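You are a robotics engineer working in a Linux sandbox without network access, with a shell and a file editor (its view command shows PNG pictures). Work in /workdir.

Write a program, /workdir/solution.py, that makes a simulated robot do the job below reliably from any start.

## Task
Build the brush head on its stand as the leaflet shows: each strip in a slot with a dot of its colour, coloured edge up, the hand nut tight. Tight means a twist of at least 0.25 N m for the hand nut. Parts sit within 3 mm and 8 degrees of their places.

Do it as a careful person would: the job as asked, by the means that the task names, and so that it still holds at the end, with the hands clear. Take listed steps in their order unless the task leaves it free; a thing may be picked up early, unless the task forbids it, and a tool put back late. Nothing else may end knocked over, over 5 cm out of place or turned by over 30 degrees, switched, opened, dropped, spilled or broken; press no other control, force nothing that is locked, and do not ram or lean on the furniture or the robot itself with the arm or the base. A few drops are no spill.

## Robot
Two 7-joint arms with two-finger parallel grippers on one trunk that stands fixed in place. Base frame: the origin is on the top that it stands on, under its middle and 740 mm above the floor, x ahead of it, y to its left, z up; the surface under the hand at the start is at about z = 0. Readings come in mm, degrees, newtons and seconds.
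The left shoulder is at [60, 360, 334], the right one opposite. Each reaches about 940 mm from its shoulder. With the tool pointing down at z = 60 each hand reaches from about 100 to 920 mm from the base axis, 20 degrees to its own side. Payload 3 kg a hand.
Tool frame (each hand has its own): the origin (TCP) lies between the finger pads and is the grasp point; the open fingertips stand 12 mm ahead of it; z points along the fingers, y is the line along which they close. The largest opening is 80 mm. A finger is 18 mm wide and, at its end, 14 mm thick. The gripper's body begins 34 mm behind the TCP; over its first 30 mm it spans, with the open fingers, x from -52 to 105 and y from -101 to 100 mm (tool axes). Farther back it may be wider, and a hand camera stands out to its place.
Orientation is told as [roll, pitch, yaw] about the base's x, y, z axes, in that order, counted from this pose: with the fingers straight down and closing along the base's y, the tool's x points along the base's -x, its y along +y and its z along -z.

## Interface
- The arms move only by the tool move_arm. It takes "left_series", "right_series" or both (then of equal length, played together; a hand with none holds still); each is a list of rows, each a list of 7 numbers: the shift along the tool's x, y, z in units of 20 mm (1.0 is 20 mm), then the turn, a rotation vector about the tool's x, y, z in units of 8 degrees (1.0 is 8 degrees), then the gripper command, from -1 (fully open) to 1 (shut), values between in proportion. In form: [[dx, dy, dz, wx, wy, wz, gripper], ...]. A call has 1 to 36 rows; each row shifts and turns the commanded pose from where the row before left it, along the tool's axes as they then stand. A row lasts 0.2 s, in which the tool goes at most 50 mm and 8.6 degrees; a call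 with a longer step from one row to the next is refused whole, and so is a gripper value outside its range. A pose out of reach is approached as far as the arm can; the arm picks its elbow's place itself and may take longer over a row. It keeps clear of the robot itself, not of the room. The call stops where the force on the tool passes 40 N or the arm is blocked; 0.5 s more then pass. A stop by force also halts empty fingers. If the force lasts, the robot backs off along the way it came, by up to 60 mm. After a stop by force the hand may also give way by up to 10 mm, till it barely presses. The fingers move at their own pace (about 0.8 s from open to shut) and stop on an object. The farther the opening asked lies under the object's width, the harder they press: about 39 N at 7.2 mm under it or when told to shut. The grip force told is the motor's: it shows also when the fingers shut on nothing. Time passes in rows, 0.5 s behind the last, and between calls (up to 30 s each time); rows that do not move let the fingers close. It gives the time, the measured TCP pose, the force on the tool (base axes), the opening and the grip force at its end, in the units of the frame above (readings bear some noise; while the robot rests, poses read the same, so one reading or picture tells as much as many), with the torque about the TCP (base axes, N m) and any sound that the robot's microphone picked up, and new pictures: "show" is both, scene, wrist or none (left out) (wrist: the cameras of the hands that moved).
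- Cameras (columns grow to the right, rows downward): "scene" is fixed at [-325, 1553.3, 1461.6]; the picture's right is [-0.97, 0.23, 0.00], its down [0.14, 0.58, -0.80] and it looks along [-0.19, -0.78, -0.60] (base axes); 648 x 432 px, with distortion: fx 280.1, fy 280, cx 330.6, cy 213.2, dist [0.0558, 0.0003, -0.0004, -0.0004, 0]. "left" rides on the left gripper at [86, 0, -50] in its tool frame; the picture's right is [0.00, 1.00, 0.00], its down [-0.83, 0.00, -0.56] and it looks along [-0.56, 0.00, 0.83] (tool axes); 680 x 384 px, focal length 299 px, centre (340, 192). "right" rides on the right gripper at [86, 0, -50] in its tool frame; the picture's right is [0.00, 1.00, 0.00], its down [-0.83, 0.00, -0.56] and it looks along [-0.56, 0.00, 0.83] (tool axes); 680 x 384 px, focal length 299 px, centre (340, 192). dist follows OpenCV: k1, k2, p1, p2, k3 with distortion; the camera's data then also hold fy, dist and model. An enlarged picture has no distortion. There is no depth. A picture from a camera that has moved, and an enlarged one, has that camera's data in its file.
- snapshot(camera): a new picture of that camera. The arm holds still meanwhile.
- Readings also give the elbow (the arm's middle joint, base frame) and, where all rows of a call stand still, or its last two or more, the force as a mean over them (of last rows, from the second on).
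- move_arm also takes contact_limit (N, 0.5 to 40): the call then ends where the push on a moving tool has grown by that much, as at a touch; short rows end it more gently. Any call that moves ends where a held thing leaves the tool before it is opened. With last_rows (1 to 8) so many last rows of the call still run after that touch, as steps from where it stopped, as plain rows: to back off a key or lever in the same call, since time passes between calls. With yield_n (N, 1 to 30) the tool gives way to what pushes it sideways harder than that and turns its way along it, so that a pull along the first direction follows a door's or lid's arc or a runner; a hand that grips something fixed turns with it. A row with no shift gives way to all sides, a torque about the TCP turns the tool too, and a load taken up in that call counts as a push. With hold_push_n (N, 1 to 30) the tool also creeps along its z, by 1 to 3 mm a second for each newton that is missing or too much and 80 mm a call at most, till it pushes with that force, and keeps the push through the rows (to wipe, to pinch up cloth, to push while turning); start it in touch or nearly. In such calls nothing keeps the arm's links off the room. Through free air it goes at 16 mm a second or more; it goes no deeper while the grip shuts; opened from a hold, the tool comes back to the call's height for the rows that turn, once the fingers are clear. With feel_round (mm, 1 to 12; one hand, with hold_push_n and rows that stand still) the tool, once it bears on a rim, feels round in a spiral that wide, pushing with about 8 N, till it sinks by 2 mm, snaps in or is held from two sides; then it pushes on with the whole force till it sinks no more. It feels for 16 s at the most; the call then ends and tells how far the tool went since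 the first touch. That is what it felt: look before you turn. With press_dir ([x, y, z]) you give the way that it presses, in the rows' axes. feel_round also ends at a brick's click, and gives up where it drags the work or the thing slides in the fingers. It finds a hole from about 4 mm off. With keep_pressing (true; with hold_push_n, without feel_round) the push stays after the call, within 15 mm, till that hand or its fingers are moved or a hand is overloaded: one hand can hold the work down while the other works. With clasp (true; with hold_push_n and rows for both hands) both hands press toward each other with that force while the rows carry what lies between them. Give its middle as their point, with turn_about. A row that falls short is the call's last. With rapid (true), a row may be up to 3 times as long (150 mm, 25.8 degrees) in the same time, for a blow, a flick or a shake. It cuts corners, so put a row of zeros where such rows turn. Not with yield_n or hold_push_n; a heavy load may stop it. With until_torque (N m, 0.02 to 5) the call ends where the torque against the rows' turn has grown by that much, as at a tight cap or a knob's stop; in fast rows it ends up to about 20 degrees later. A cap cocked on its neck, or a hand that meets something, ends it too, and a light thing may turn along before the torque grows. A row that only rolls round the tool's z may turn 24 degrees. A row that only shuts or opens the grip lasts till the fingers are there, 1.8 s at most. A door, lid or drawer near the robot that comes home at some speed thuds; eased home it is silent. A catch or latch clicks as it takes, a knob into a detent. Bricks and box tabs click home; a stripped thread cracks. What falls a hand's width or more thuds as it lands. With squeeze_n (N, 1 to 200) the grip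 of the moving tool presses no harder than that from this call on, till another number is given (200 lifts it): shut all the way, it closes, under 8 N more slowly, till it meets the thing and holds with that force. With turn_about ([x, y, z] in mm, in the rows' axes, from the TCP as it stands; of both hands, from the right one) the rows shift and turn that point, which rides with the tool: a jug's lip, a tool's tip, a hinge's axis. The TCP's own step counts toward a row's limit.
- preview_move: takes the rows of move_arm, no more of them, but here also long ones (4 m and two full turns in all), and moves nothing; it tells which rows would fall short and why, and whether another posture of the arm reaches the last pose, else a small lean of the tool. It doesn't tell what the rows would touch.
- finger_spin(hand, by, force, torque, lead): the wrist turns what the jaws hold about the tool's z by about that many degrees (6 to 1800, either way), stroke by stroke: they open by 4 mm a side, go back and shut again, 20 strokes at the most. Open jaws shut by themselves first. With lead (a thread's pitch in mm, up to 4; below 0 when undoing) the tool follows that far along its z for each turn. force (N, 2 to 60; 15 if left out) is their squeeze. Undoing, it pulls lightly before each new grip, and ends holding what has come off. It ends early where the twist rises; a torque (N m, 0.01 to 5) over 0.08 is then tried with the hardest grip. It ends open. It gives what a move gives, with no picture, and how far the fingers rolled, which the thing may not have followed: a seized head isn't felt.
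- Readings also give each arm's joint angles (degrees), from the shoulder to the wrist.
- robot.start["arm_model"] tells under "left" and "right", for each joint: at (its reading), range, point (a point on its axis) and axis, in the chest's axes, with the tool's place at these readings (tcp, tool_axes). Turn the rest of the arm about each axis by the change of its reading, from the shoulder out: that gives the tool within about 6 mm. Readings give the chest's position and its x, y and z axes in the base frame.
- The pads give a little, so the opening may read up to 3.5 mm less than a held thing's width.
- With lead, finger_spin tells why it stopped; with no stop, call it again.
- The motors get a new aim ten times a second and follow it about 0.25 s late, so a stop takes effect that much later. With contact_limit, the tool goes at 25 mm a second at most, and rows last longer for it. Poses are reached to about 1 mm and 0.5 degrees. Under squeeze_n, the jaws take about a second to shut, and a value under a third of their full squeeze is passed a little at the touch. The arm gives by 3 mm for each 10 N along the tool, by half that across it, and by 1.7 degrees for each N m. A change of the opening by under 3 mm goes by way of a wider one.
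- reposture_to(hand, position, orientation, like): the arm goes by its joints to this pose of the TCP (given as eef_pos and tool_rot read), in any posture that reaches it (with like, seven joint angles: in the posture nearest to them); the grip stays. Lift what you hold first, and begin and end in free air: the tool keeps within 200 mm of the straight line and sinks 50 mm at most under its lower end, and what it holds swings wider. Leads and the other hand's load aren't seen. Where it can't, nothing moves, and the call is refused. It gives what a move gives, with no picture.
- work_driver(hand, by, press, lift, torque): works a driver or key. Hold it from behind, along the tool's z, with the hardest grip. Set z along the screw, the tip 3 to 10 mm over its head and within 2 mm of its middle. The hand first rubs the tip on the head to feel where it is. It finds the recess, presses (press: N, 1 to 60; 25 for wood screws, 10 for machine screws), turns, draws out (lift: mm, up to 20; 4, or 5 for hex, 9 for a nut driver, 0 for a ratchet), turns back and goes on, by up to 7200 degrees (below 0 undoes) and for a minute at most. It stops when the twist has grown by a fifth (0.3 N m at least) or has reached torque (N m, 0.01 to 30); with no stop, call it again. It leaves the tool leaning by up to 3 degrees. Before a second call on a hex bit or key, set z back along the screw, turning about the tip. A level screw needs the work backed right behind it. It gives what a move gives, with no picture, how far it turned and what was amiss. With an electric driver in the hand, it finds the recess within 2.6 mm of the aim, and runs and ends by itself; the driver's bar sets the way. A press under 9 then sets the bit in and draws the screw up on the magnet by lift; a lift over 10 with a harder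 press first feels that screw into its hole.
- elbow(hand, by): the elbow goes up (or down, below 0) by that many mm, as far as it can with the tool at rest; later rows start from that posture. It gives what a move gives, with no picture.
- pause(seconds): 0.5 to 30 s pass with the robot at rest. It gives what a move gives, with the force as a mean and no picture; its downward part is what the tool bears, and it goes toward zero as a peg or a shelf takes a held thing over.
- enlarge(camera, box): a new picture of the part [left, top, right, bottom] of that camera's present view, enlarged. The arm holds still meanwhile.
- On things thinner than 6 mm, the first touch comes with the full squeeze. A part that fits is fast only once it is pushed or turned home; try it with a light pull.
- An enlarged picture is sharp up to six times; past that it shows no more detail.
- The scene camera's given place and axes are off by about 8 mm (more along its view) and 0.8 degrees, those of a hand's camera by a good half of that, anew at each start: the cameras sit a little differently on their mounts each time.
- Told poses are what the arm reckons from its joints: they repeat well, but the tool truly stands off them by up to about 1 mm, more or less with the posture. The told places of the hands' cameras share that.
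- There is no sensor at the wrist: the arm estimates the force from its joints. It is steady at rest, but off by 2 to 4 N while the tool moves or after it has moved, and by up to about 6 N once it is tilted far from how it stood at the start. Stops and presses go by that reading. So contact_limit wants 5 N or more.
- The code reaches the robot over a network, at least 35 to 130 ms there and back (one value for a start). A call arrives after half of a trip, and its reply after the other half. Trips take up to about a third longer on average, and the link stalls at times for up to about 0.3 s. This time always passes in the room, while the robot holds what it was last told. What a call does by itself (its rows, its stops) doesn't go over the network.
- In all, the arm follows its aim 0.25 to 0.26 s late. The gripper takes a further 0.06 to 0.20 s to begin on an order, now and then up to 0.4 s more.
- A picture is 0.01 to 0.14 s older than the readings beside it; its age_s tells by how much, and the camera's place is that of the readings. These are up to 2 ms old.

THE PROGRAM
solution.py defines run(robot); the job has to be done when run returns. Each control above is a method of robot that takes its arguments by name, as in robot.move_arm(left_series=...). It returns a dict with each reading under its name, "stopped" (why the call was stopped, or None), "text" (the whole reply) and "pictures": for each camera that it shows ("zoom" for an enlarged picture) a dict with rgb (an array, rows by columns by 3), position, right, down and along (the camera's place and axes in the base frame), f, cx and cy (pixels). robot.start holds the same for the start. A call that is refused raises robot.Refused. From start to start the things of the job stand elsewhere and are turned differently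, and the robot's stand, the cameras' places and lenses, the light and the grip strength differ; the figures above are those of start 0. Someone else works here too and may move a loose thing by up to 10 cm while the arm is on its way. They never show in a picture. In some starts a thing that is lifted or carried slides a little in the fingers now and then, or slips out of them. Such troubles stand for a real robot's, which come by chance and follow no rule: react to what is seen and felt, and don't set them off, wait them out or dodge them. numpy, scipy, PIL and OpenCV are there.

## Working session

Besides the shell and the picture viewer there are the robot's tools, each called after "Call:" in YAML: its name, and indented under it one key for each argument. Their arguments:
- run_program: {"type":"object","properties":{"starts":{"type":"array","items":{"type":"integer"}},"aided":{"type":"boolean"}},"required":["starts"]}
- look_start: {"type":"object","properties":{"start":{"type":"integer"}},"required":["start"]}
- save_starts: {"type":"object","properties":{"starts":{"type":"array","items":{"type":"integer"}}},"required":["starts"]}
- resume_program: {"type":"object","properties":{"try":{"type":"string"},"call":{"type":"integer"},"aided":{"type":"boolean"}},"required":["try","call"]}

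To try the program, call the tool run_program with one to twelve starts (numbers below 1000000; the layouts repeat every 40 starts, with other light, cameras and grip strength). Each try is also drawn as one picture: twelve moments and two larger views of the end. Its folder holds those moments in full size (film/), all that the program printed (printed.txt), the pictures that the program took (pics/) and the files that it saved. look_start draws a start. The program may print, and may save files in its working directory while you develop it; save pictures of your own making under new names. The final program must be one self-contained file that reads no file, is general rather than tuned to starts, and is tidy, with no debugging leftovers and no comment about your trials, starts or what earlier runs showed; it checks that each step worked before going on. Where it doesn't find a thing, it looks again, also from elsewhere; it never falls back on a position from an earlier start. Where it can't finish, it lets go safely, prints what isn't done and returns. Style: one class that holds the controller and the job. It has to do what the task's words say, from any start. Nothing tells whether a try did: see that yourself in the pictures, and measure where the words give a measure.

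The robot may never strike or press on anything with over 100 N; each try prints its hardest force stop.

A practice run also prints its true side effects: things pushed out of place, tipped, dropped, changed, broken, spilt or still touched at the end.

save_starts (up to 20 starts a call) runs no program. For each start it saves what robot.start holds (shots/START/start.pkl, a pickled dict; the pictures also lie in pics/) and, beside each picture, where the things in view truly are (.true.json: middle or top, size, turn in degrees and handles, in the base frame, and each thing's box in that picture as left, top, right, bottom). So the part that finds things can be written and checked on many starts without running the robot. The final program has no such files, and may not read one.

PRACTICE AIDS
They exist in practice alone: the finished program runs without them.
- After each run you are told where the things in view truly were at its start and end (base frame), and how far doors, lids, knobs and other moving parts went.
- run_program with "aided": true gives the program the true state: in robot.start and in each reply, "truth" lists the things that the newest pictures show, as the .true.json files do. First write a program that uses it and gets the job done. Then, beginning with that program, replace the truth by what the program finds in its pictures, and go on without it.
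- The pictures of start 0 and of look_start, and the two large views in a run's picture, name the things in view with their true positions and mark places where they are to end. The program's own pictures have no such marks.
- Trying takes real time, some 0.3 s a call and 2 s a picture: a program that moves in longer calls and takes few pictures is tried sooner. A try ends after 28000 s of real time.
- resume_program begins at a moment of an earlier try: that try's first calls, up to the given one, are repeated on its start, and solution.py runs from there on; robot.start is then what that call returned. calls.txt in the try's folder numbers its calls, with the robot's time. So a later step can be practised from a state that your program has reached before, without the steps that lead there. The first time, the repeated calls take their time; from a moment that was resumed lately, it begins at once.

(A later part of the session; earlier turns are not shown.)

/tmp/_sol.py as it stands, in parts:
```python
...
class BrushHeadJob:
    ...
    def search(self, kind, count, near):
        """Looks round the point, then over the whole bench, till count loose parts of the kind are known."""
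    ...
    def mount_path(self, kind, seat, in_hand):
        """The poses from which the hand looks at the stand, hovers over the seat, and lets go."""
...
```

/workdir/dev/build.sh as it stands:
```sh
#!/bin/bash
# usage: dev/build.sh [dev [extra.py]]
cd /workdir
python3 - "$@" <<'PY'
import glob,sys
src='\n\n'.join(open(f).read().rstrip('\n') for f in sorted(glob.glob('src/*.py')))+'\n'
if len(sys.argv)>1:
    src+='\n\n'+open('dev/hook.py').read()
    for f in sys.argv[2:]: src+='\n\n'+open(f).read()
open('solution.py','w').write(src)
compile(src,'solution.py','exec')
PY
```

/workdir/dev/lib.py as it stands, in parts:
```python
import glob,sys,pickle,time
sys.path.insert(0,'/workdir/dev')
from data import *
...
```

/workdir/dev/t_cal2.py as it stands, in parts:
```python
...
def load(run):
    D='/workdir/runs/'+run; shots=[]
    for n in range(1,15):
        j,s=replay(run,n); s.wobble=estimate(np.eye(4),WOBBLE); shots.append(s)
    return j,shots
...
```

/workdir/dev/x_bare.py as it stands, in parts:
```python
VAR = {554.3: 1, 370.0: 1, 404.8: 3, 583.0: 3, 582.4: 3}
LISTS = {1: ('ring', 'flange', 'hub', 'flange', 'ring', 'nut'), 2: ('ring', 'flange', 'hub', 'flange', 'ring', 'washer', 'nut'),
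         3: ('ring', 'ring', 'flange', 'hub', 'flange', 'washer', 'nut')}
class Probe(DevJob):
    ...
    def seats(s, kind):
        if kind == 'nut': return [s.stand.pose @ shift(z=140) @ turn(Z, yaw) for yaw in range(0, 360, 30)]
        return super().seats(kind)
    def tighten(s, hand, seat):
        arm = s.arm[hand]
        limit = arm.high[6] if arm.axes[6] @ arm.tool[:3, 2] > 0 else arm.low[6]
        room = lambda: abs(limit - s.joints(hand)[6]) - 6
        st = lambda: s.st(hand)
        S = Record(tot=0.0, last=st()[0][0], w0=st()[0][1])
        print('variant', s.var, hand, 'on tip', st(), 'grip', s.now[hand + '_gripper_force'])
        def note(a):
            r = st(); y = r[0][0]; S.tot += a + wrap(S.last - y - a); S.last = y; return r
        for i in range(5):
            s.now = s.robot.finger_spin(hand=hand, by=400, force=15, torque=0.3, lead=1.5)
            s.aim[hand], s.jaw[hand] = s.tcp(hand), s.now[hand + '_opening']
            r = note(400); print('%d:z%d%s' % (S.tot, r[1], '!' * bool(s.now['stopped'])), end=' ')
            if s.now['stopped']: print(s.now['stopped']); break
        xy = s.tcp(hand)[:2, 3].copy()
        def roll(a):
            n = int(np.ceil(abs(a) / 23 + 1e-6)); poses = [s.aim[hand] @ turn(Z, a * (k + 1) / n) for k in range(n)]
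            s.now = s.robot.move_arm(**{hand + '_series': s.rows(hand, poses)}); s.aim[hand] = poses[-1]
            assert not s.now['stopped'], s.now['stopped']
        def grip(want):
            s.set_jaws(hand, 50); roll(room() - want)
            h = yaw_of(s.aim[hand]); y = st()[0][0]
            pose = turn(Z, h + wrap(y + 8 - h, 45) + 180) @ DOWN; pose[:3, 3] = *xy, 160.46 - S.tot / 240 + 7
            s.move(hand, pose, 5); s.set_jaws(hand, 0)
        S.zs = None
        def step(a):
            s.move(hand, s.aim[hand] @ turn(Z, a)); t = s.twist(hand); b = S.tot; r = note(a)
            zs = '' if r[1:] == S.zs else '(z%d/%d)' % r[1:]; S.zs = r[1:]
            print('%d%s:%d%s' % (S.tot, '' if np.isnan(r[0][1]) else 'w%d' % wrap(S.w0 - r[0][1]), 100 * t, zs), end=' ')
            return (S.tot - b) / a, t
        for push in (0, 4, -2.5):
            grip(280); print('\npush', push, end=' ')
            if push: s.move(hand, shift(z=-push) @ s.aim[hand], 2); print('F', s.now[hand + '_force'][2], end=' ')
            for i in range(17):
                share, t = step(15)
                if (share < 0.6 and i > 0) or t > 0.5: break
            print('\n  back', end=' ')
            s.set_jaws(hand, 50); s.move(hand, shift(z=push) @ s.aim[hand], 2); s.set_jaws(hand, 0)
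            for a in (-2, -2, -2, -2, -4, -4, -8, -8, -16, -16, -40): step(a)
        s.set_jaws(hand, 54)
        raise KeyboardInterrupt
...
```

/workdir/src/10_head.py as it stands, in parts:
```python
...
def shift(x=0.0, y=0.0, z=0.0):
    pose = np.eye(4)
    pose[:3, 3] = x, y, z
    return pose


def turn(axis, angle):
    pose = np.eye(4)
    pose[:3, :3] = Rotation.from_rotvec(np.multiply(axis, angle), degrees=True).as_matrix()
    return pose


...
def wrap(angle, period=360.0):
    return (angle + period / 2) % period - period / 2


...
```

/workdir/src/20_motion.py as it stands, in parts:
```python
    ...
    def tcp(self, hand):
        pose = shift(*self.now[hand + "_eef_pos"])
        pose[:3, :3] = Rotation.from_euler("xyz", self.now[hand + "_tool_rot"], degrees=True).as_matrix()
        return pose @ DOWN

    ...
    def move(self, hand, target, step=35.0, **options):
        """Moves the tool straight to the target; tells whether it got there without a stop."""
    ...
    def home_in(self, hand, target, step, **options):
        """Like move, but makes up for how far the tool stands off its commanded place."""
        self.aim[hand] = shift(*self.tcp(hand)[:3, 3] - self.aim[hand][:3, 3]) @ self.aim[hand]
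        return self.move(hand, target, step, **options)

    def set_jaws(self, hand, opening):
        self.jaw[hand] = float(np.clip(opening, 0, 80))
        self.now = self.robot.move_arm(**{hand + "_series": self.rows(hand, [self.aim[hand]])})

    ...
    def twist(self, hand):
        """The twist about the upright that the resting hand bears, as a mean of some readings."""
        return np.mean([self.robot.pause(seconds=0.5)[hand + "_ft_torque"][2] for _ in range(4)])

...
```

```bash
cd /workdir; cat > /tmp/z2.py <<'EOF'
import pickle,re,glob,numpy as np
rows=pickle.load(open('/tmp/rows.pkl','rb'))
o=[]
for c,n,_ in rows:
    a,b=n.split('_'); f=f'runs/{a}_start{b}/log.txt'
    L=open(f).read().split('\n')
    last=None
    for i,l in enumerate(L):
        m=re.search(r'> find_on_stand (\w+) washer \[(.*?)\]',l)
        if m:
            for l2 in L[i+1:i+3]:
                if ' fit ' in l2: last=(c,n,m[1],m[2],l2[l2.index('fit'):][:120]); break
    o.append(last)
for x in sorted(o,key=lambda x:float(re.search(r'd \[(.*?)\]',x[4])[1].split()[2])): print(*x)
EOF
python3 /tmp/z2.py | cut -c1-170
```

```text
151.0 020_1 left 365.3  93.5 142.3 fit [195] <washer [365.1  94.5 141.7] t1 y-116 s0.86/66> d [-0.7 -0.7 -0.6 -0.2  0.4  3.9] err [ 0.1 -0.5 -0.3] t0
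151.0 023_33 right 365.1  94.6 142.1 fit [119] <washer [365.   94.5 141.5] t2 y-91 s0.91/71> d [ 0.1 -0.  -0.6 -1.9 -1.2 -1.2] err [ 0.  -0.5 -0.5] t0
151.0 023_34 right 365.3  44.9 141.5 fit [104] <washer [365.6  44.6 141. ] t2 y-179 s0.91/69> d [-0.3  0.3 -0.5  1.8 -1.5  0.5] err [ 0.6 -0.4 -1. ] t0
152.0 026_156 right 365.8  95.4 141.7 fit [67] <washer [365.9  95.7 141.2] t1 y-150 s0.91/68> d [-0.3 -0.3 -0.5 -1.1 -0.4 -0.5] err [ 0.9 -0.3 -0.8] t0
151.0 020_3 right 366.  195.8 143.6 fit [114] <washer [365.7 195.6 143.2] t1 y-157 s0.93/71> d [ 0.4  0.1 -0.4 -0.2  0.7 -6.5] err [0.7 0.6 1.2] t0
151.0 025_82 right 364.6  44.8 141.9 fit [134] <washer [364.3  44.8 141.5] t2 y-59 s0.93/70> d [-0.1 -0.3 -0.4 -2.1 -1.   1.2] err [-0.7 -0.2 -0.5] t0
151.0 024_29 right 315.2 145.2 141.6 fit [117] <washer [315.  145.1 141.2] t2 y30 s0.96/69> d [-0.2  0.  -0.3 -0.5  2.1  0.1] err [-0.   0.1 -0.8] t0
151.0 025_81 right 365.2  95.2 141.9 fit [104] <washer [365.5  95.4 141.6] t1 y149 s0.97/68> d [-0.2 -0.3 -0.3 -0.1 -0.8 -1.2] err [ 0.5  0.4 -0.4] t0
151.0 025_83 right 365.3 195.2 141.4 fit [110] <washer [365.6 195.8 141.1] t1 y-89 s0.92/67> d [-0.6  0.3 -0.3 -0.7  1.1  1.1] err [ 0.6  0.8 -0.9] t0
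151.0 025_84 right 365.9  94.5 141.8 fit [104] <washer [365.8  94.6 141.4] t1 y32 s0.88/67> d [-0.   0.1 -0.3  0.5  0.4  2. ] err [ 0.8 -0.4 -0.6] t0
151.0 026_124 right 365.4  95.6 141.9 fit [64] <washer [365.5  95.9 141.6] t1 y148 s0.94/70> d [-0.  -0.3 -0.3  0.1 -1.  -2. ] err [ 0.5  0.9 -0.4] t0
151.0 020_0 right 365.3  95.6 143.1 fit [104] <washer [365.5  95.7 142.9] t1 y-116 s0.92/73> d [-0.2  0.2 -0.2  0.1  0.7  3.4] err [0.5 0.7 0.9] t0
151.0 020_13 right 365.3 195.1 141.3 fit [133] <washer [365.9 195.3 141.1] t1 y-180 s0.94/71> d [-0.6 -0.1 -0.2 -0.6  0.5  0.4] err [-0.1  0.3 -0.9] t0
151.0 020_32 right 364.8 195.6 142.4 fit [105] <washer [365.  195.8 142.2] t1 y-147 s0.99/72> d [-0.3 -0.1 -0.2 -0.   0.8  2.7] err [0.  0.8 0.2] t0
151.0 020_4 right 365.4  95.1 141.4 fit [101] <washer [365.6  95.2 141.2] t1 y-90 s0.92/73> d [-0.   0.3 -0.2  0.2  0.7 -0.3] err [ 0.6  0.2 -0.8] t0
151.0 022_7 right 364.9  95.5 142.  fit [191] <washer [365.   95.5 141.8] t1 y147 s0.97/70> d [-0.1 -0.1 -0.2 -0.9 -0.  -2.7] err [-0.   0.5 -0.2] t0
151.0 023_19 right 364.9  45.3 141.4 fit [109] <washer [364.5  45.2 141.2] t2 y-123 s0.93/70> d [ 0.2 -0.4 -0.2 -0.2 -1.7 -2.6] err [-0.5  0.2 -0.8] t0
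151.0 023_20 right 365.4  94.9 142.3 fit [104] <washer [365.2  95.5 142.1] t1 y-179 s0.94/70> d [ 0.2 -0.6 -0.2 -1.  -0.4  1.5] err [0.2 0.5 0.1] t0
151.0 023_25 right 364.7  95.2 141.9 fit [112] <washer [364.1  95.  141.7] t0 y-150 s0.90/68> d [ 0.6 -0.2 -0.2 -0.3 -0.2  0.2] err [ 0.1  0.  -0.3] t0
151.0 024_11 right 364.7 195.4 141.6 fit [126] <washer [364.8 195.5 141.4] t1 y148 s0.97/68> d [ 0.  -0.2 -0.2  0.1 -1.  -1.5] err [-0.2  0.5 -0.6] t0
151.0 024_19 right 364.9  45.6 141.6 fit [109] <washer [364.6  45.6 141.4] t2 y61 s0.91/69> d [-0.1  0.2 -0.2 -0.3  2.1  0.8] err [ 0.6  0.6 -0.6] t0
151.0 024_24 right 314.9  45.2 142.1 fit [109] <washer [314.9  45.5 141.9] t1 y-121 s0.96/68> d [-0.2 -0.1 -0.2 -0.6 -0.1 -1.4] err [-0.1  0.5 -0.1] t0
151.0 024_30 right 365.3  45.3 141.5 fit [109] <washer [365.3  45.5 141.3] t1 y-120 s0.92/65> d [-0.1 -0.1 -0.2 -1.2 -0.2 -0. ] err [ 0.3  0.5 -0.7] t0
151.0 024_36 right 365.2  95.7 141.3 fit [104] <washer [365.2  95.6 141.1] t0 y118 s0.94/68> d [-0.2  0.  -0.2  0.1 -0.1 -2.2] err [ 0.2  0.6 -0.9] t0
152.0 024_37 right 365.1  95.7 142.  fit [115] <washer [365.3  95.6 141.7] t2 y62 s0.92/69> d [-0.  -0.3 -0.2  0.1  1.6  2.3] err [ 0.3  0.6 -0.3] t0
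151.0 024_46 right 365.   95.1 141.5 fit [115] <washer [364.8  94.6 141.3] t2 y-150 s0.91/69> d [ 0.4  0.3 -0.2 -0.2 -2.3 -0. ] err [-0.2 -0.4 -0.7] t0
151.0 025_64 right 315.1  44.9 142.  fit [113] <washer [315.3  44.6 141.7] t2 y-57 s0.94/68> d [ 0.3  0.1 -0.2 -1.8 -0.3  2.5] err [ 0.3 -0.4 -0.3] t0
151.0 025_80 right 365.2  95.  141.8 fit [116] <washer [365.1  94.7 141.6] t3 y88 s0.88/69> d [-0.3  0.1 -0.2  1.5  2.2 -1.9] err [ 0.1 -0.3 -0.4] t0
151.0 025_89 right 315.5 145.2 141.8 fit [164] <washer [315.6 144.9 141.6] t2 y33 s0.89/69> d [-0.1 -0.3 -0.2 -0.6  1.5  2.5] err [ 0.6 -0.1 -0.4] t0
151.0 026_128 right 365.6  95.2 142.2 fit [72] <washer [365.9  95.6 142. ] t0 y-87 s0.96/69> d [-0.4  0.2 -0.2 -0.1  0.3  2.9] err [0.9 0.6 0. ] t0
151.0 026_139 right 365.1  45.4 141.7 fit [79] <washer [365.3  45.4 141.5] t1 y30 s0.91/68> d [ 0.2 -0.1 -0.2  0.9  0.1 -0.1] err [ 0.3  0.4 -0.5] t0
151.0 022_39 left 364.3 494.8 141.8 fit [200] <washer [364.1 494.8 141.7] t0 y-90 s0.99/68> d [ 0.1 -0.2 -0.1  0.1  0.1  0.2] err [-0.9 -0.2 -0.3] t0
151.0 022_6 right 364.9  95.1 141.6 fit [177] <washer [364.8  95.  141.4] t0 y179 s0.94/68> d [ 0.1  0.2 -0.1 -0.1 -0.2 -1. ] err [-0.2 -0.  -0.6] t0
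151.0 024_33 right 365.6  94.4 142.3 fit [111] <washer [365.3  95.  142.2] t1 y121 s0.87/70> d [ 0.7 -0.1 -0.1  0.3  0.4  0.7] err [ 0.3 -1.   0.2] t0
151.0 023_17 right 364.7  95.4 142.1 fit [104] <washer [365.1  95.7 142.1] t1 y-150 s0.93/69> d [-0.5 -0.  -0.  -1.4 -0.2 -0.4] err [0.1 0.7 0.1] t0
151.0 024_79 left 364.6 495.5 142.7 fit [125] <washer [364.6 495.  142.7] t1 y92 s0.97/68> d [-0.5  0.1  0.  -0.7 -0.7  1.8] err [-0.4  0.   0.7] t0
151.0 026_123 right 365.1 195.3 141.4 fit [64] <washer [365.3 194.9 141.5] t1 y-30 s0.97/67> d [ 0.4 -0.2  0.1 -0.5  0.1 -0.4] err [ 0.3 -0.1 -0.5] t0
152.0 023_21 right 364.8  94.3 141.9 fit [108] <washer [365.   93.9 142.2] t1 y-120 s0.81/68> d [ 0.2  0.4  0.2 -1.1 -0.   0. ] err [-0.  -1.1  0.2] t0
151.0 023_31 right 364.8  95.2 142.2 fit [114] <washer [364.9  94.4 142.4] t1 y59 s0.94/69> d [-0.6 -0.5  0.2  0.2  0.5 -0.8] err [-0.1 -0.6  0.4] t0
151.0 022_15 right 365.2  94.9 141.7 fit [185] <washer [365.2  94.3 142. ] t0 y90 s0.94/68> d [-0.6 -0.   0.3 -0.   0.   0. ] err [ 0.2 -0.7  0. ] t0
151.0 026_121 right 364.8  94.7 142.  fit [68] <washer [364.4  94.3 142.3] t1 y60 s0.93/68> d [-0.5  0.1  0.3 -0.5 -0.5  0.3] err [-0.6 -0.7  0.3] t0
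151.0 024_51 right 364.3 194.5 142.  fit [118] <washer [363.7 194.4 142.4] t1 y30 s0.97/67> d [-0.6  0.2  0.4  0.1 -0.7  0.2] err [-0.3 -0.6  0.4] t0
152.0 026_150 right 364.3  45.7 142.  fit [67] <washer [363.7  45.9 142.4] t1 y-150 s0.85/68> d [ 0.5 -0.5  0.4  0.6  0.9 -0.2] err [-1.3 -0.1  0.4] t0
152.0 023_29 right 315.2 145.3 141.5 fit [117] <washer [315.2 145.2 142. ] t0 y-90 s0.93/68> d [ 0.1  0.   0.5 -0.  -0.2 -0. ] err [ 0.2 -0.8 -0. ] t0
152.0 025_87 right 364.6  95.3 141.8 fit [111] <washer [363.9  95.5 142.3] t1 y-150 s0.95/68> d [ 0.5 -0.5  0.5  0.4  0.5 -0.1] err [-1.1  0.5  0.3] t0
152.0 025_88 right 364.8  95.3 141.9 fit [111] <washer [365.   94.8 142.4] t1 y-1 s0.90/68> d [ 0.1 -0.5  0.5  1.1 -0.5 -0.6] err [-0.  -0.2  0.4] t0
151.0 026_127 right 364.8  94.9 141.8 fit [77] <washer [364.2  95.1 142.3] t1 y90 s0.92/69> d [ 0.2  0.6  0.5 -0.7 -0.1  0.1] err [-0.8  0.1  0.3] t0
151.0 020_9 right 314.5 145.1 141.5 fit [135] <washer [314.4 144.8 142.1] t1 y-61 s0.84/67> d [ 0.2 -0.3  0.6  1.5 -0.6 -0.6] err [-0.6 -0.2  0.1] t0
151.0 025_86 right 365.1  94.2 141.5 fit [112] <washer [365.1  94.3 142.1] t1 y30 s0.88/65> d [ 0.   0.   0.6  0.4 -0.8  0.1] err [ 0.1 -0.7  0.1] t0
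```

```bash
cd /workdir; python3 - <<'EOF'
s=open('dev/x_bare.py').read()
s=s.replace("VAR = {554.3: 1, 370.0: 1, 404.8: 3, 583.0: 3, 582.4: 3}","VAR = {370.0: 4, 521.4: 5, 536.4: 5, 451.4: 4}")
s=s.replace("LISTS = {","LISTS = {4: ('washer', 'nut'), 5: ('washer', 'flange', 'nut'), ")
s=s.replace("        return super().seats(kind)","""        if s.var > 3: return [s.stand.pose @ shift(z={'washer': 128, 'flange': 134}[kind]) @ turn(Z, yaw) for yaw in range(0, 360, 30)]
        return super().seats(kind)
    def lower_onto(s, seat):
        r = super().lower_onto(seat)
        return r""")
a=s.index("        for i in range(5):"); b=s.index("        xy = s.tcp")
s=s[:a]+"""        for i in range(1 if s.var == 5 else 5):
            s.now = s.robot.finger_spin(hand=hand, by=400, force=15, torque=0.3, lead=1.5)
            s.aim[hand], s.jaw[hand] = s.tcp(hand), s.now[hand + '_opening']
            r = note(400); print('%d:z%d%s' % (S.tot, r[1], '!' * bool(s.now['stopped'])), end=' ')
            if s.now['stopped']: print(s.now['stopped']); break
"""+s[b:]
a=s.index("        for push in"); b=s.index("        s.set_jaws(hand, 54)")
s=s[:a]+"""        for cycle in range(2):
            slow = 0
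            for g in range(4):
                grip(280); print('\\nfwd', end=' ')
                for i in range(18):
                    share, t = step(15)
                    slow = slow + 1 if share < 0.5 else 0
                    if slow > 1 or t > 0.7: break
                if slow > 1 or t > 0.7: break
            print('\\n  back', end=' ')
            grip(60)
            for a in (-2, -2, -2, -2, -4, -4, -8, -8, -16, -16, -40): step(a)
"""+s[b:]
open('dev/x_bare.py','w').write(s)
EOF
python3 - <<'EOF'
import sys; sys.path.insert(0,'/workdir/dev')
s=open('/workdir/dev/x_bare.py').read()
s=s.replace("""    def lower_onto(s, seat):
        r = super().lower_onto(seat)
        return r""","""    def lower_onto(s, seat):
        if s.held.kind != 'flange' or s.var != 5: return super().lower_onto(seat)
        hand = s.held.hand; _, over, last = s.mount_path('flange', seat, s.held.in_hand)
        s.move(hand, over, 25); s.move(hand, shift(z=26) @ last, 10); s.home_in(hand, shift(z=20) @ last, 3); s.home_in(hand, last, 1.8, contact_limit=7)
        return True""")
open('/workdir/dev/x_bare.py','w').write(s)
EOF
dev/build.sh dev dev/x_bare.py
```

```text
(no output)
```

Call:
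run_program:
  starts: [3,4,17]
  aided: true

```text
start 3: the program ran to its end; ended at 67 s after 47 calls; force stops 0; side effects: none; picture: runs/041_start3/film.png
truly, at the start (base frame, mm): slotted hub middle [439.0, 510.0, 31.0], turned 178.0 degrees; spacer ring middle [284.0, 474.0, 20.0], turned 136.0 degrees; spacer ring middle [258.0, 287.0, 20.0], turned 17.0 degrees; end flange middle [246.0, 162.0, 16.0], turned 23.0 degrees; red brush strip middle [318.0, 355.0, 37.0], turned -90.0 degrees; blue brush strip middle [318.0, 35.0, 37.0], turned -90.0 degrees; red brush strip middle [362.0, 355.0, 37.0], turned -90.0 degrees; blue brush strip middle [362.0, 35.0, 37.0], turned -90.0 degrees; red brush strip middle [406.0, 355.0, 37.0], turned -90.0 degrees; blue brush strip middle [406.0, 35.0, 37.0], turned -90.0 degrees; red brush strip middle [450.0, 355.0, 37.0], turned -90.0 degrees; blue brush strip middle [450.0, 35.0, 37.0], turned -90.0 degrees; leaflet middle [604.0, 177.0, 133.0], turned -92.0 degrees; dressing stand middle [365.0, 195.0, 85.0], turned -90.0 degrees; cup hinge middle [470.0, -145.0, 31.0], turned -90.0 degrees; brush head kit board middle [340.0, 195.0, 12.0], turned -90.0 degrees
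truly, at the end (base frame, mm): slotted hub middle [439.0, 510.0, 31.0], turned 178.0 degrees; spacer ring middle [284.0, 474.0, 20.0], turned 136.0 degrees; end flange middle [144.0, 170.0, 4.0], turned -113.0 degrees; spacer ring middle [258.0, 287.0, 20.0], turned 17.0 degrees; end flange middle [246.0, 162.0, 16.0], turned 23.0 degrees; red brush strip middle [318.0, 355.0, 37.0], turned -90.0 degrees; blue brush strip middle [318.0, 35.0, 37.0], turned -90.0 degrees; red brush strip middle [362.0, 355.0, 37.0], turned -90.0 degrees; blue brush strip middle [362.0, 35.0, 37.0], turned -90.0 degrees; red brush strip middle [406.0, 355.0, 37.0], turned -90.0 degrees; blue brush strip middle [406.0, 35.0, 37.0], turned -90.0 degrees; red brush strip middle [450.0, 355.0, 37.0], turned -90.0 degrees; blue brush strip middle [450.0, 35.0, 37.0], turned -90.0 degrees; thick washer middle [250.0, 240.0, 22.0], turned -90.0 degrees; hand nut middle [181.0, 58.0, 8.0], turned -170.0 degrees; dressing stand middle [365.0, 195.0, 85.0], turned -90.0 degrees
[hand for hand in HANDS if self.plan_mount(hand, "ring", DOWN)]
                                               ~~~~~~~~~~~~~~~^^^^^^^^^^^^^^^^^^^^
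  File "solution.py", line 2139, in f
    try: r = inner(s, *a, **k)
             ~~~~~^^^^^^^^^^^^
  File "solution.py", line 1422, in plan_mount
    seats = self.seats(kind)
  File "solution.py", line 2172, in seats
    if s.var > 3: return [s.stand.pose @ shift(z={'washer': 128, 'flange': 134}[kind]) @ turn(Z, yaw) for yaw in range(0, 360, 30)]
                                                 ~~~~~~~~~~~~~~~~~~~~~~~~~~~~~~^^^^^^
KeyError: 'ring'

t=67 calls=47 shots=14 cpu=4

start 4: the program ran to its end; ended at 66 s after 47 calls; force stops 0; side effects: none; picture: runs/041_start4/film.png
truly, at the start (base frame, mm): slotted hub middle [154.0, 178.0, 25.0], turned -50.0 degrees; end flange middle [311.0, 368.0, 16.0], turned -123.0 degrees; spacer ring middle [202.0, -14.0, 16.0], turned -66.0 degrees; end flange middle [141.0, -157.0, 4.0], turned -19.0 degrees; red brush strip middle [318.0, 255.0, 37.0], turned -90.0 degrees; blue brush strip middle [318.0, -65.0, 37.0], turned -90.0 degrees; red brush strip middle [362.0, 255.0, 37.0], turned -90.0 degrees; blue brush strip middle [362.0, -65.0, 37.0], turned -90.0 degrees; red brush strip middle [406.0, 255.0, 37.0], turned -90.0 degrees; blue brush strip middle [406.0, -65.0, 37.0], turned -90.0 degrees; red brush strip middle [450.0, 255.0, 37.0], turned -90.0 degrees; blue brush strip middle [450.0, -65.0, 37.0], turned -90.0 degrees; hand nut middle [266.0, -116.0, 20.0], turned -86.0 degrees; cup hinge middle [470.0, -245.0, 31.0], turned -90.0 degrees; leaflet middle [597.0, 200.0, 133.0], turned -89.0 degrees; cup hinge middle [470.0, -325.0, 31.0], turned -90.0 degrees
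truly, at the end (base frame, mm): slotted hub middle [154.0, 178.0, 25.0], turned -50.0 degrees; spacer ring middle [402.0, 328.0, 20.0], turned 14.0 degrees; end flange middle [311.0, 368.0, 16.0], turned -123.0 degrees; spacer ring middle [202.0, -14.0, 16.0], turned -66.0 degrees; end flange middle [141.0, -157.0, 4.0], turned -19.0 degrees; red brush strip middle [318.0, 255.0, 37.0], turned -90.0 degrees; blue brush strip middle [318.0, -65.0, 37.0], turned -90.0 degrees; red brush strip middle [362.0, 255.0, 37.0], turned -90.0 degrees; blue brush strip middle [362.0, -65.0, 37.0], turned -90.0 degrees; red brush strip middle [406.0, 255.0, 37.0], turned -90.0 degrees; blue brush strip middle [406.0, -65.0, 37.0], turned -90.0 degrees; red brush strip middle [450.0, 255.0, 37.0], turned -90.0 degrees; blue brush strip middle [450.0, -65.0, 37.0], turned -90.0 degrees; thick washer middle [250.0, 140.0, 22.0], turned -90.0 degrees; hand nut middle [266.0, -116.0, 20.0], turned -86.0 degrees; dressing stand middle [365.0, 95.0, 85.0], turned -90.0 degrees
[hand for hand in HANDS if self.plan_mount(hand, "ring", DOWN)]
                                               ~~~~~~~~~~~~~~~^^^^^^^^^^^^^^^^^^^^
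  File "solution.py", line 2139, in f
    try: r = inner(s, *a, **k)
             ~~~~~^^^^^^^^^^^^
  File "solution.py", line 1422, in plan_mount
    seats = self.seats(kind)
  File "solution.py", line 2172, in seats
    if s.var > 3: return [s.stand.pose @ shift(z={'washer': 128, 'flange': 134}[kind]) @ turn(Z, yaw) for yaw in range(0, 360, 30)]
                                                 ~~~~~~~~~~~~~~~~~~~~~~~~~~~~~~^^^^^^
KeyError: 'ring'

t=66 calls=47 shots=14 cpu=4

start 17: the program ran to its end; ended at 63 s after 47 calls; force stops 0; side effects: none; picture: runs/041_start17/film.png
truly, at the start (base frame, mm): slotted hub middle [362.0, 382.0, 37.0], turned -124.0 degrees; end flange middle [162.0, 220.0, 4.0], turned -35.0 degrees; red brush strip middle [318.0, 255.0, 37.0], turned -90.0 degrees; blue brush strip middle [318.0, -65.0, 37.0], turned -90.0 degrees; blue brush strip middle [362.0, -65.0, 37.0], turned -90.0 degrees; blue brush strip middle [406.0, -65.0, 37.0], turned -90.0 degrees; red brush strip middle [450.0, 255.0, 37.0], turned -90.0 degrees; cup hinge middle [470.0, -245.0, 31.0], turned -90.0 degrees; leaflet middle [613.0, 115.0, 133.0], turned -89.0 degrees; cup hinge middle [470.0, -325.0, 31.0], turned -90.0 degrees; dressing stand middle [365.0, 95.0, 85.0], turned -90.0 degrees; brush head kit board middle [340.0, 95.0, 12.0], turned -90.0 degrees; door rail middle [315.0, -328.0, 9.0], turned 0.0 degrees; plain stile middle [355.0, -404.0, 9.0], turned 0.0 degrees
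truly, at the end (base frame, mm): slotted hub middle [362.0, 382.0, 37.0], turned -124.0 degrees; spacer ring middle [171.0, -90.0, 8.0], turned 24.0 degrees; end flange middle [162.0, 220.0, 4.0], turned -35.0 degrees; spacer ring middle [315.0, -151.0, 20.0], turned 98.0 degrees; end flange middle [145.0, 86.0, 4.0], turned -176.0 degrees; red brush strip middle [318.0, 255.0, 37.0], turned -90.0 degrees; blue brush strip middle [318.0, -65.0, 37.0], turned -90.0 degrees; red brush strip middle [362.0, 255.0, 37.0], turned -90.0 degrees; blue brush strip middle [362.0, -65.0, 37.0], turned -90.0 degrees; red brush strip middle [406.0, 255.0, 37.0], turned -90.0 degrees; blue brush strip middle [406.0, -65.0, 37.0], turned -90.0 degrees; red brush strip middle [450.0, 255.0, 37.0], turned -90.0 degrees; blue brush strip middle [450.0, -65.0, 37.0], turned -90.0 degrees; thick washer middle [250.0, 140.0, 22.0], turned -90.0 degrees; hand nut middle [172.0, -29.0, 8.0], turned -157.0 degrees; dressing stand middle [365.0, 95.0, 85.0], turned -90.0 degrees
[hand for hand in HANDS if self.plan_mount(hand, "ring", DOWN)]
                                               ~~~~~~~~~~~~~~~^^^^^^^^^^^^^^^^^^^^
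  File "solution.py", line 2139, in f
    try: r = inner(s, *a, **k)
             ~~~~~^^^^^^^^^^^^
  File "solution.py", line 1422, in plan_mount
    seats = self.seats(kind)
  File "solution.py", line 2172, in seats
    if s.var > 3: return [s.stand.pose @ shift(z={'washer': 128, 'flange': 134}[kind]) @ turn(Z, yaw) for yaw in range(0, 360, 30)]
                                                 ~~~~~~~~~~~~~~~~~~~~~~~~~~~~~~^^^^^^
KeyError: 'ring'

t=63 calls=47 shots=14 cpu=4
```

```bash
cd /workdir; sed -i "s/if s.var > 3: return/if s.var > 3 and kind in ('washer', 'flange'): return/" dev/x_bare.py; dev/build.sh dev dev/x_bare.py
```

```text
(no output)
```

Call:
run_program:
  starts: [3,4,17]
  aided: true

```text
start 3: the program ran to its end; ended at 989 s after 712 calls; force stops 0; side effects: none; picture: runs/042_start3/film.png
truly, at the start (base frame, mm): slotted hub middle [439.0, 510.0, 31.0], turned 178.0 degrees; spacer ring middle [284.0, 474.0, 20.0], turned 136.0 degrees; spacer ring middle [258.0, 287.0, 20.0], turned 17.0 degrees; end flange middle [246.0, 162.0, 16.0], turned 23.0 degrees; red brush strip middle [318.0, 355.0, 37.0], turned -90.0 degrees; blue brush strip middle [318.0, 35.0, 37.0], turned -90.0 degrees; red brush strip middle [362.0, 355.0, 37.0], turned -90.0 degrees; blue brush strip middle [362.0, 35.0, 37.0], turned -90.0 degrees; red brush strip middle [406.0, 355.0, 37.0], turned -90.0 degrees; blue brush strip middle [406.0, 35.0, 37.0], turned -90.0 degrees; red brush strip middle [450.0, 355.0, 37.0], turned -90.0 degrees; blue brush strip middle [450.0, 35.0, 37.0], turned -90.0 degrees; leaflet middle [604.0, 177.0, 133.0], turned -92.0 degrees; dressing stand middle [365.0, 195.0, 85.0], turned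 -90.0 degrees; cup hinge middle [470.0, -145.0, 31.0], turned -90.0 degrees; brush head kit board middle [340.0, 195.0, 12.0], turned -90.0 degrees
truly, at the end (base frame, mm): slotted hub middle [439.0, 511.0, 31.0], turned 179.0 degrees; spacer ring middle [284.0, 474.0, 20.0], turned 136.0 degrees; end flange middle [144.0, 170.0, 4.0], turned -113.0 degrees; spacer ring middle [258.0, 287.0, 20.0], turned 17.0 degrees; end flange middle [246.0, 162.0, 16.0], turned 24.0 degrees; red brush strip middle [318.0, 355.0, 37.0], turned -90.0 degrees; blue brush strip middle [318.0, 35.0, 37.0], turned -90.0 degrees; red brush strip middle [362.0, 355.0, 37.0], turned -90.0 degrees; blue brush strip middle [362.0, 35.0, 37.0], turned -90.0 degrees; red brush strip middle [406.0, 355.0, 37.0], turned -90.0 degrees; blue brush strip middle [406.0, 35.0, 37.0], turned -90.0 degrees; red brush strip middle [450.0, 355.0, 37.0], turned -90.0 degrees; blue brush strip middle [450.0, 35.0, 37.0], turned -90.0 degrees; thick washer middle [365.0, 195.0, 140.0], turned -64.0 degrees; hand nut middle [365.0, 195.0, 150.0], turned -29.0 degrees; dressing stand middle [365.0, 195.0, 85.0], turned -90.0 degrees
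variant 4 right on tip (array([-96., -65., 178.]), 160, 140) grip 39.2
396:z159 796:z157 1197:z156 1597:z154 1997:z152 
fwd 2012w0:0(z152/140) 2027w0:-5 2042w0:-5 2057w0:4 2073w0:-5 2088w0:-18 2103w0:-4 2118w0:7 2133w0:4 2148w0:-17 2163w0:-18(z151/140) 2178w0:-3 2193w0:-5 2208w0:-9 2223w0:0 2238w0:-4 2253w0:-4 2268w0:7 
fwd 2283w0:1 2298w0:-4 2313w0:-6 2328w0:-8 2343w0:-12 2358w0:-2 2373w0:-13 2388w0:0 2403w0:10(z150/140) 2417w0:-10 2432w0:10 2447w0:9 2462w0:-2 2477w0:-5 2492w0:-7 2507w0:-4 2522w-1:-15 2537w0:3 
fwd 2552w0:30 2565w0:65 2565w0:14 2565w0:-29 
  back 2564w0:-15 2563w0:-25 2561w0:-36 2560w-1:-33 2555w-1:-34 2551w-1:-24 2543w-1:-18 2535w-1:-5 2519w-1:3 2503w-1:11 2463w-1:-3 
fwd 2478w-1:-5 2493w-1:-18 2508w-1:-7 2523w-1:-15 2538w-1:14 2552w-1:36 2552w-1:12 2556w-1:40 
  back 2555w-1:-33 2553w-1:-29 2551w-1:-17 2549w-1:-15 2545w-1:-13 2541w-1:-16 2533w-1:-10 2525w-1:-2 2509w-1:0 2493w-1:0 2453w-1:-8 t=989 calls=712 shots=51 cpu=50

start 4: the program ran to its end; ended at 1431 s after 1326 calls; force stops 1, the hardest at 40 N; side effects: brush flange1 is still touched; picture: runs/042_start4/film.png
truly, at the start (base frame, mm): slotted hub middle [154.0, 178.0, 25.0], turned -50.0 degrees; end flange middle [311.0, 368.0, 16.0], turned -123.0 degrees; spacer ring middle [202.0, -14.0, 16.0], turned -66.0 degrees; end flange middle [141.0, -157.0, 4.0], turned -19.0 degrees; red brush strip middle [318.0, 255.0, 37.0], turned -90.0 degrees; blue brush strip middle [318.0, -65.0, 37.0], turned -90.0 degrees; red brush strip middle [362.0, 255.0, 37.0], turned -90.0 degrees; blue brush strip middle [362.0, -65.0, 37.0], turned -90.0 degrees; red brush strip middle [406.0, 255.0, 37.0], turned -90.0 degrees; blue brush strip middle [406.0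, -65.0, 37.0], turned -90.0 degrees; red brush strip middle [450.0, 255.0, 37.0], turned -90.0 degrees; blue brush strip middle [450.0, -65.0, 37.0], turned -90.0 degrees; hand nut middle [266.0, -116.0, 20.0], turned -86.0 degrees; cup hinge middle [470.0, -245.0, 31.0], turned -90.0 degrees; leaflet middle [597.0, 200.0, 133.0], turned -89.0 degrees; cup hinge middle [470.0, -325.0, 31.0], turned -90.0 degrees
truly, at the end (base frame, mm): slotted hub middle [154.0, 178.0, 25.0], turned -50.0 degrees; end flange middle [312.0, 368.0, 16.0], turned -123.0 degrees; spacer ring middle [199.0, -15.0, 15.0], turned -61.0 degrees; end flange middle [366.0, 94.0, 146.0], turned -84.0 degrees; red brush strip middle [319.0, 254.0, 37.0], turned -90.0 degrees; blue brush strip middle [318.0, -66.0, 37.0], turned -90.0 degrees; red brush strip middle [363.0, 254.0, 37.0], turned -90.0 degrees; blue brush strip middle [362.0, -66.0, 37.0], turned -90.0 degrees; red brush strip middle [407.0, 254.0, 37.0], turned -90.0 degrees; blue brush strip middle [406.0, -66.0, 37.0], turned -90.0 degrees; red brush strip middle [451.0, 254.0, 37.0], turned -90.0 degrees; blue brush strip middle [450.0, -66.0, 37.0], turned -90.0 degrees; hand nut middle [366.0, 94.0, 154.0], turned 27.0 degrees; dressing stand middle [366.0, 94.0, 85.0], turned -91.0 degrees; brush head kit board middle [341.0, 95.0, 12.0], turned -90.0 degrees; leaflet middle [597.0, 200.0, 133.0], turned -89.0 degrees
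variant 5 left on tip (array([ 52.,  29., -50.]), 160, 140) grip 42.5
401:z159 
fwd 416w0:-2(z159/140) 430w0:2 445w0:3 460w0:-7 475w0:13 490w0:5(z158/140) 505w0:4 520w0:17 535w0:0 550w0:-10 565w0:5 580w0:-5 595w0:-11 610w5:8 625w20:6 639w34:5 654w49:5 668w62:-5 
fwd 682w76:12 697w84:19 712w88:8 728w94:6(z157/140) 743w100:12 758w106:-4 773w110:5 788w116:6 803w123:2 818w127:7 833w132:11 848w138:-1 863w145:-4 878w151:3 893w156:1 908w161:-4 923w165:0 938w171:-2 
fwd 953w-178:4 968w-163:6(z156/140) 983w-148:9 998w-133:0 1012w-118:2 1027w-103:0 1042w-88:2 1057w-73:5 1071w-58:6 1087w-43:20 1102w-28:2 1116w-13:-4 1131w2:9 1145w17:-9 1160w32:-9 1175w47:-5 1190w62:3 1204w77:1 
fwd 1210w86:5(z155/140) 1225w101:2 1240w116:9 1255w131:-6 1270w146:-4 1285w161:21 1300w176:1 1315w-169:0 1330w-154:0 1345w-139:8 1360w-124:-8 1375w-109:-9 1390w-94:8 1406w-79:16 1421w-64:-11 1436w-49:3 1451w-34:11(z154/140) 1466w-19:6 
  back 1434w-39:-4(z155/140) 1432w-42:3 1430w-44:2 1429w-45:6 1425w-49:2 1421w-53:13 1413w-61:-2 1405w-68:-2 1390w-82:-1 1374w-95:6 1334w-114:-6 
fwd 1253w167:0 1268w-178:1 1283w-163:-1 1298w-148:1 1313w-133:3 1328w-118:13 1343w-103:-2 1358w-88:9 1373w-73:5 1388w-58:4 1403w-43:15 1418w-28:17 1433w-13:-4 1448w2:7(z154/140) 1463w17:5 1478w32:9 1493w47:-8 1508w62:9 
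fwd 1684w-81:15(z155/140) 1699w-66:4 1714w-51:15 1729w-36:13 1744w-21:21 1758w-6:23 1773w9:4 1787w24:20 1802w39:3(z154/140) 1817w54:6 1832w69:2 1847w84:4 1861w99:-1 1876w114:6 1891w129:-2 1906w144:3 1921w159:5 1936w174:11 
fwd 2072w-23:9(z155/140) 2087w-9:10 2103w6:9 2117w21:2 2132w36:13 2147w51:-2 2162w66:15(z154/140) 2177w81:4 2191w96:6 2206w111:5 2221w126:11 2236w141:8 2251w156:3 2266w171:-4 2281w-174:13 2295w-159:-8 2310w-144:9 2324w-129:5 
fwd 2441w-4:-3(z155/140) 2456w11:9 2470w26:14 2485w41:2 2500w56:7 2515w71:20 2529w86:1(z154/140) 2544w101:-2 2559w116:9 2574w131:-3 2588w146:4 2603w161:15 2618w176:10 2633w-169:0 2648w-154:10 2663w-139:9 2677w-124:-13 2692w-109:10 
  back 2648w-156:-11 2645w-156:0 2643w-156:9 2641w-157:0 2637w-159:10 2633w-161:7 2625w-165:3 2617w-169:0 2601w-175:8 2585w177:-5 2545w162:-17 t=1431 calls=1326 shots=62 cpu=67

start 17: the program ran to its end; ended at 1231 s after 1225 calls; force stops 0; side effects: brush flange1 is still touched; picture: runs/042_start17/film.png
truly, at the start (base frame, mm): slotted hub middle [362.0, 382.0, 37.0], turned -124.0 degrees; end flange middle [162.0, 220.0, 4.0], turned -35.0 degrees; red brush strip middle [318.0, 255.0, 37.0], turned -90.0 degrees; blue brush strip middle [318.0, -65.0, 37.0], turned -90.0 degrees; blue brush strip middle [362.0, -65.0, 37.0], turned -90.0 degrees; blue brush strip middle [406.0, -65.0, 37.0], turned -90.0 degrees; red brush strip middle [450.0, 255.0, 37.0], turned -90.0 degrees; cup hinge middle [470.0, -245.0, 31.0], turned -90.0 degrees; leaflet middle [613.0, 115.0, 133.0], turned -89.0 degrees; cup hinge middle [470.0, -325.0, 31.0], turned -90.0 degrees; dressing stand middle [365.0, 95.0, 85.0], turned -90.0 degrees; brush head kit board middle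 [340.0, 95.0, 12.0], turned -90.0 degrees; door rail middle [315.0, -328.0, 9.0], turned 0.0 degrees; plain stile middle [355.0, -404.0, 9.0], turned 0.0 degrees
truly, at the end (base frame, mm): slotted hub middle [362.0, 382.0, 37.0], turned -124.0 degrees; spacer ring middle [171.0, -90.0, 8.0], turned 24.0 degrees; end flange middle [126.0, 157.0, 4.0], turned -36.0 degrees; spacer ring middle [315.0, -151.0, 20.0], turned 98.0 degrees; end flange middle [366.0, 95.0, 146.0], turned 93.0 degrees; red brush strip middle [318.0, 255.0, 37.0], turned -90.0 degrees; blue brush strip middle [318.0, -65.0, 37.0], turned -90.0 degrees; blue brush strip middle [362.0, -65.0, 37.0], turned -90.0 degrees; blue brush strip middle [406.0, -65.0, 37.0], turned -90.0 degrees; red brush strip middle [450.0, 255.0, 37.0], turned -90.0 degrees; blue brush strip middle [450.0, -65.0, 37.0], turned -90.0 degrees; hand nut middle [366.0, 95.0, 153.0], turned -48.0 degrees; dressing stand middle [366.0, 95.0, 85.0], turned -90.0 degrees; brush head kit board middle [340.0, 95.0, 12.0], turned -90.0 degrees; leaflet middle [613.0, 115.0, 133.0], turned -89.0 degrees; door rail middle [315.0, -252.0, 9.0], turned 0.0 degrees
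variant 5 left on tip (array([  -8.,  -96., -124.]), 160, 140) grip 25.8
397:z159 
fwd 413w0:0(z159/140) 428w0:6 443w0:-3 458w0:7 473w0:5 488w0:13(z158/140) 503w0:1 518w0:17 533w0:7 548w0:12 563w0:10 578w0:2 593w0:11 608w3:20 623w17:12 638w31:0 653w46:17 668w51:14 
fwd 683w58:4 698w65:23 713w72:10 728w78:17(z157/140) 743w83:21 758w90:3 773w95:6 788w102:1 803w109:17 818w115:10 833w121:14 848w127:9 863w134:9 878w140:15 893w147:-8 908w152:1 923w159:20 938w164:0 
fwd 953w170:16 968w177:8(z156/140) 983w-176:9 998w-171:20 1013w-165:16 1028w-159:-7 1043w-153:10 1058w-147:21 1073w-142:17 1088w-135:17 1103w-129:3 1118w-123:1 1133w-117:19 1148w-110:14 1163w-105:-1 1178w-98:4 1193w-92:-3 1208w-85:21(z155/140) 
fwd 1223w-79:-4 1238w-73:5 1253w-66:14 1268w-60:27 1283w-53:8 1298w-47:13 1313w-36:14 1328w-24:16 1343w-8:4 1358w7:18 1373w21:17 1388w37:21 1403w51:11 1417w66:10 1432w81:15 1447w96:-2(z154/140) 1462w111:8 1477w126:3 
  back 1473w122:22 1471w120:14 1469w118:6 1467w116:15 1463w114:13 1459w114:3 1451w107:5 1443w104:5 1427w95:6(z155/140) 1411w90:5 1371w73:6 
fwd 1313w14:1 1328w20:-3 1343w28:13 1358w42:14 1373w57:17 1388w72:19 1403w87:12 1418w102:13 1433w117:16 1448w132:22(z154/140) 1463w147:3 1478w162:9 1493w177:11 1508w-168:8 1523w-153:17 1538w-138:11 1553w-123:12 1568w-108:16 
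fwd 1573w-91:-3 1588w-76:16 1603w-60:16 1618w-45:11 1633w-30:20 1647w-15:12 1662w0:10 1677w15:17(z153/140) 1692w29:23 1707w45:22 1722w60:28 1737w74:24 1752w89:13 1767w105:16 1782w119:6 1797w134:-4 1812w149:-3 1827w164:11 
fwd 2006w8:14(z154/140) 2021w23:8 2035w38:15 2050w53:7(z153/140) 2065w68:5 2079w83:13 2094w98:18 2109w113:7 2123w128:10 2138w143:18 2153w158:26 2168w173:27 2183w-172:13 2198w-157:19 2212w-142:24 2227w-127:25 2242w-112:13 2257w-99:37 
fwd 2259w-101:49 2274w-87:53 2286w-75:53(z152/140) 2292w-68:48 2295w-66:35 
  back 2300w-57:-5(z152/139) 2298w-59:2 2297w-60:-14 2295w-61:-6(z152/140) 2293w-62:-18 2289w-66:-24 2281w-73:-13(z153/140) 2273w-81:-6 2257w-97:-4 2241w-113:6 2200w-153:3 t=1231 calls=1225 shots=54 cpu=69
```

```bash
cd /workdir; python3 - <<'EOF'
s=open('dev/x_bare.py').read()
s=s.replace("VAR = {370.0: 4, 521.4: 5, 536.4: 5, 451.4: 4}","VAR = {}")
s=s.replace("y + 8 - h","y + off - h").replace("def grip(want):","def grip(want, off=8):")
a=s.index("        for cycle in range(2)"); b=s.index("        s.set_jaws(hand, 54)")
s=s[:a]+"""        def slow(a, n):
            poses = [s.aim[hand] @ turn(Z, a * (k + 1) / n) for k in range(n)]
            s.now = s.robot.move_arm(**{hand + '_series': s.rows(hand, poses)}); s.aim[hand] = poses[-1]
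            first = s.now[hand + '_ft_torque'][2]
            t = np.mean([s.robot.pause(seconds=0.5)[hand + '_ft_torque'][2] for _ in range(2)]); b = S.tot; r = note(a)
            print('%dw%d:%d/%d' % (S.tot, wrap(S.w0 - r[0][1]), 100 * first, 100 * t), end=' ')
            return (S.tot - b) / a, t
        def back():
            print('\\n  back', end=' '); grip(100, 0); print('zero %.2f' % s.twist(hand), end=' ')
            for i in range(14): slow(-0.6, 6)
            for i in range(4): slow(-7, 36)
        grip(280); print('\\nslow', end=' ')
        for i in range(3): step(25)
        for i in range(14):
            share, t = slow(14, 36)
            if share < 0.4 or t > 0.6: break
        back()
        print('\\nfast', end=' '); grip(200)
        for i in range(10):
            share, t = step(20)
            if (share < 0.4 and i) or t > 0.6: break
        back()
"""+s[b:]
open('dev/x_bare.py','w').write(s)
EOF
dev/build.sh dev dev/x_bare.py
```

```text
(no output)
```

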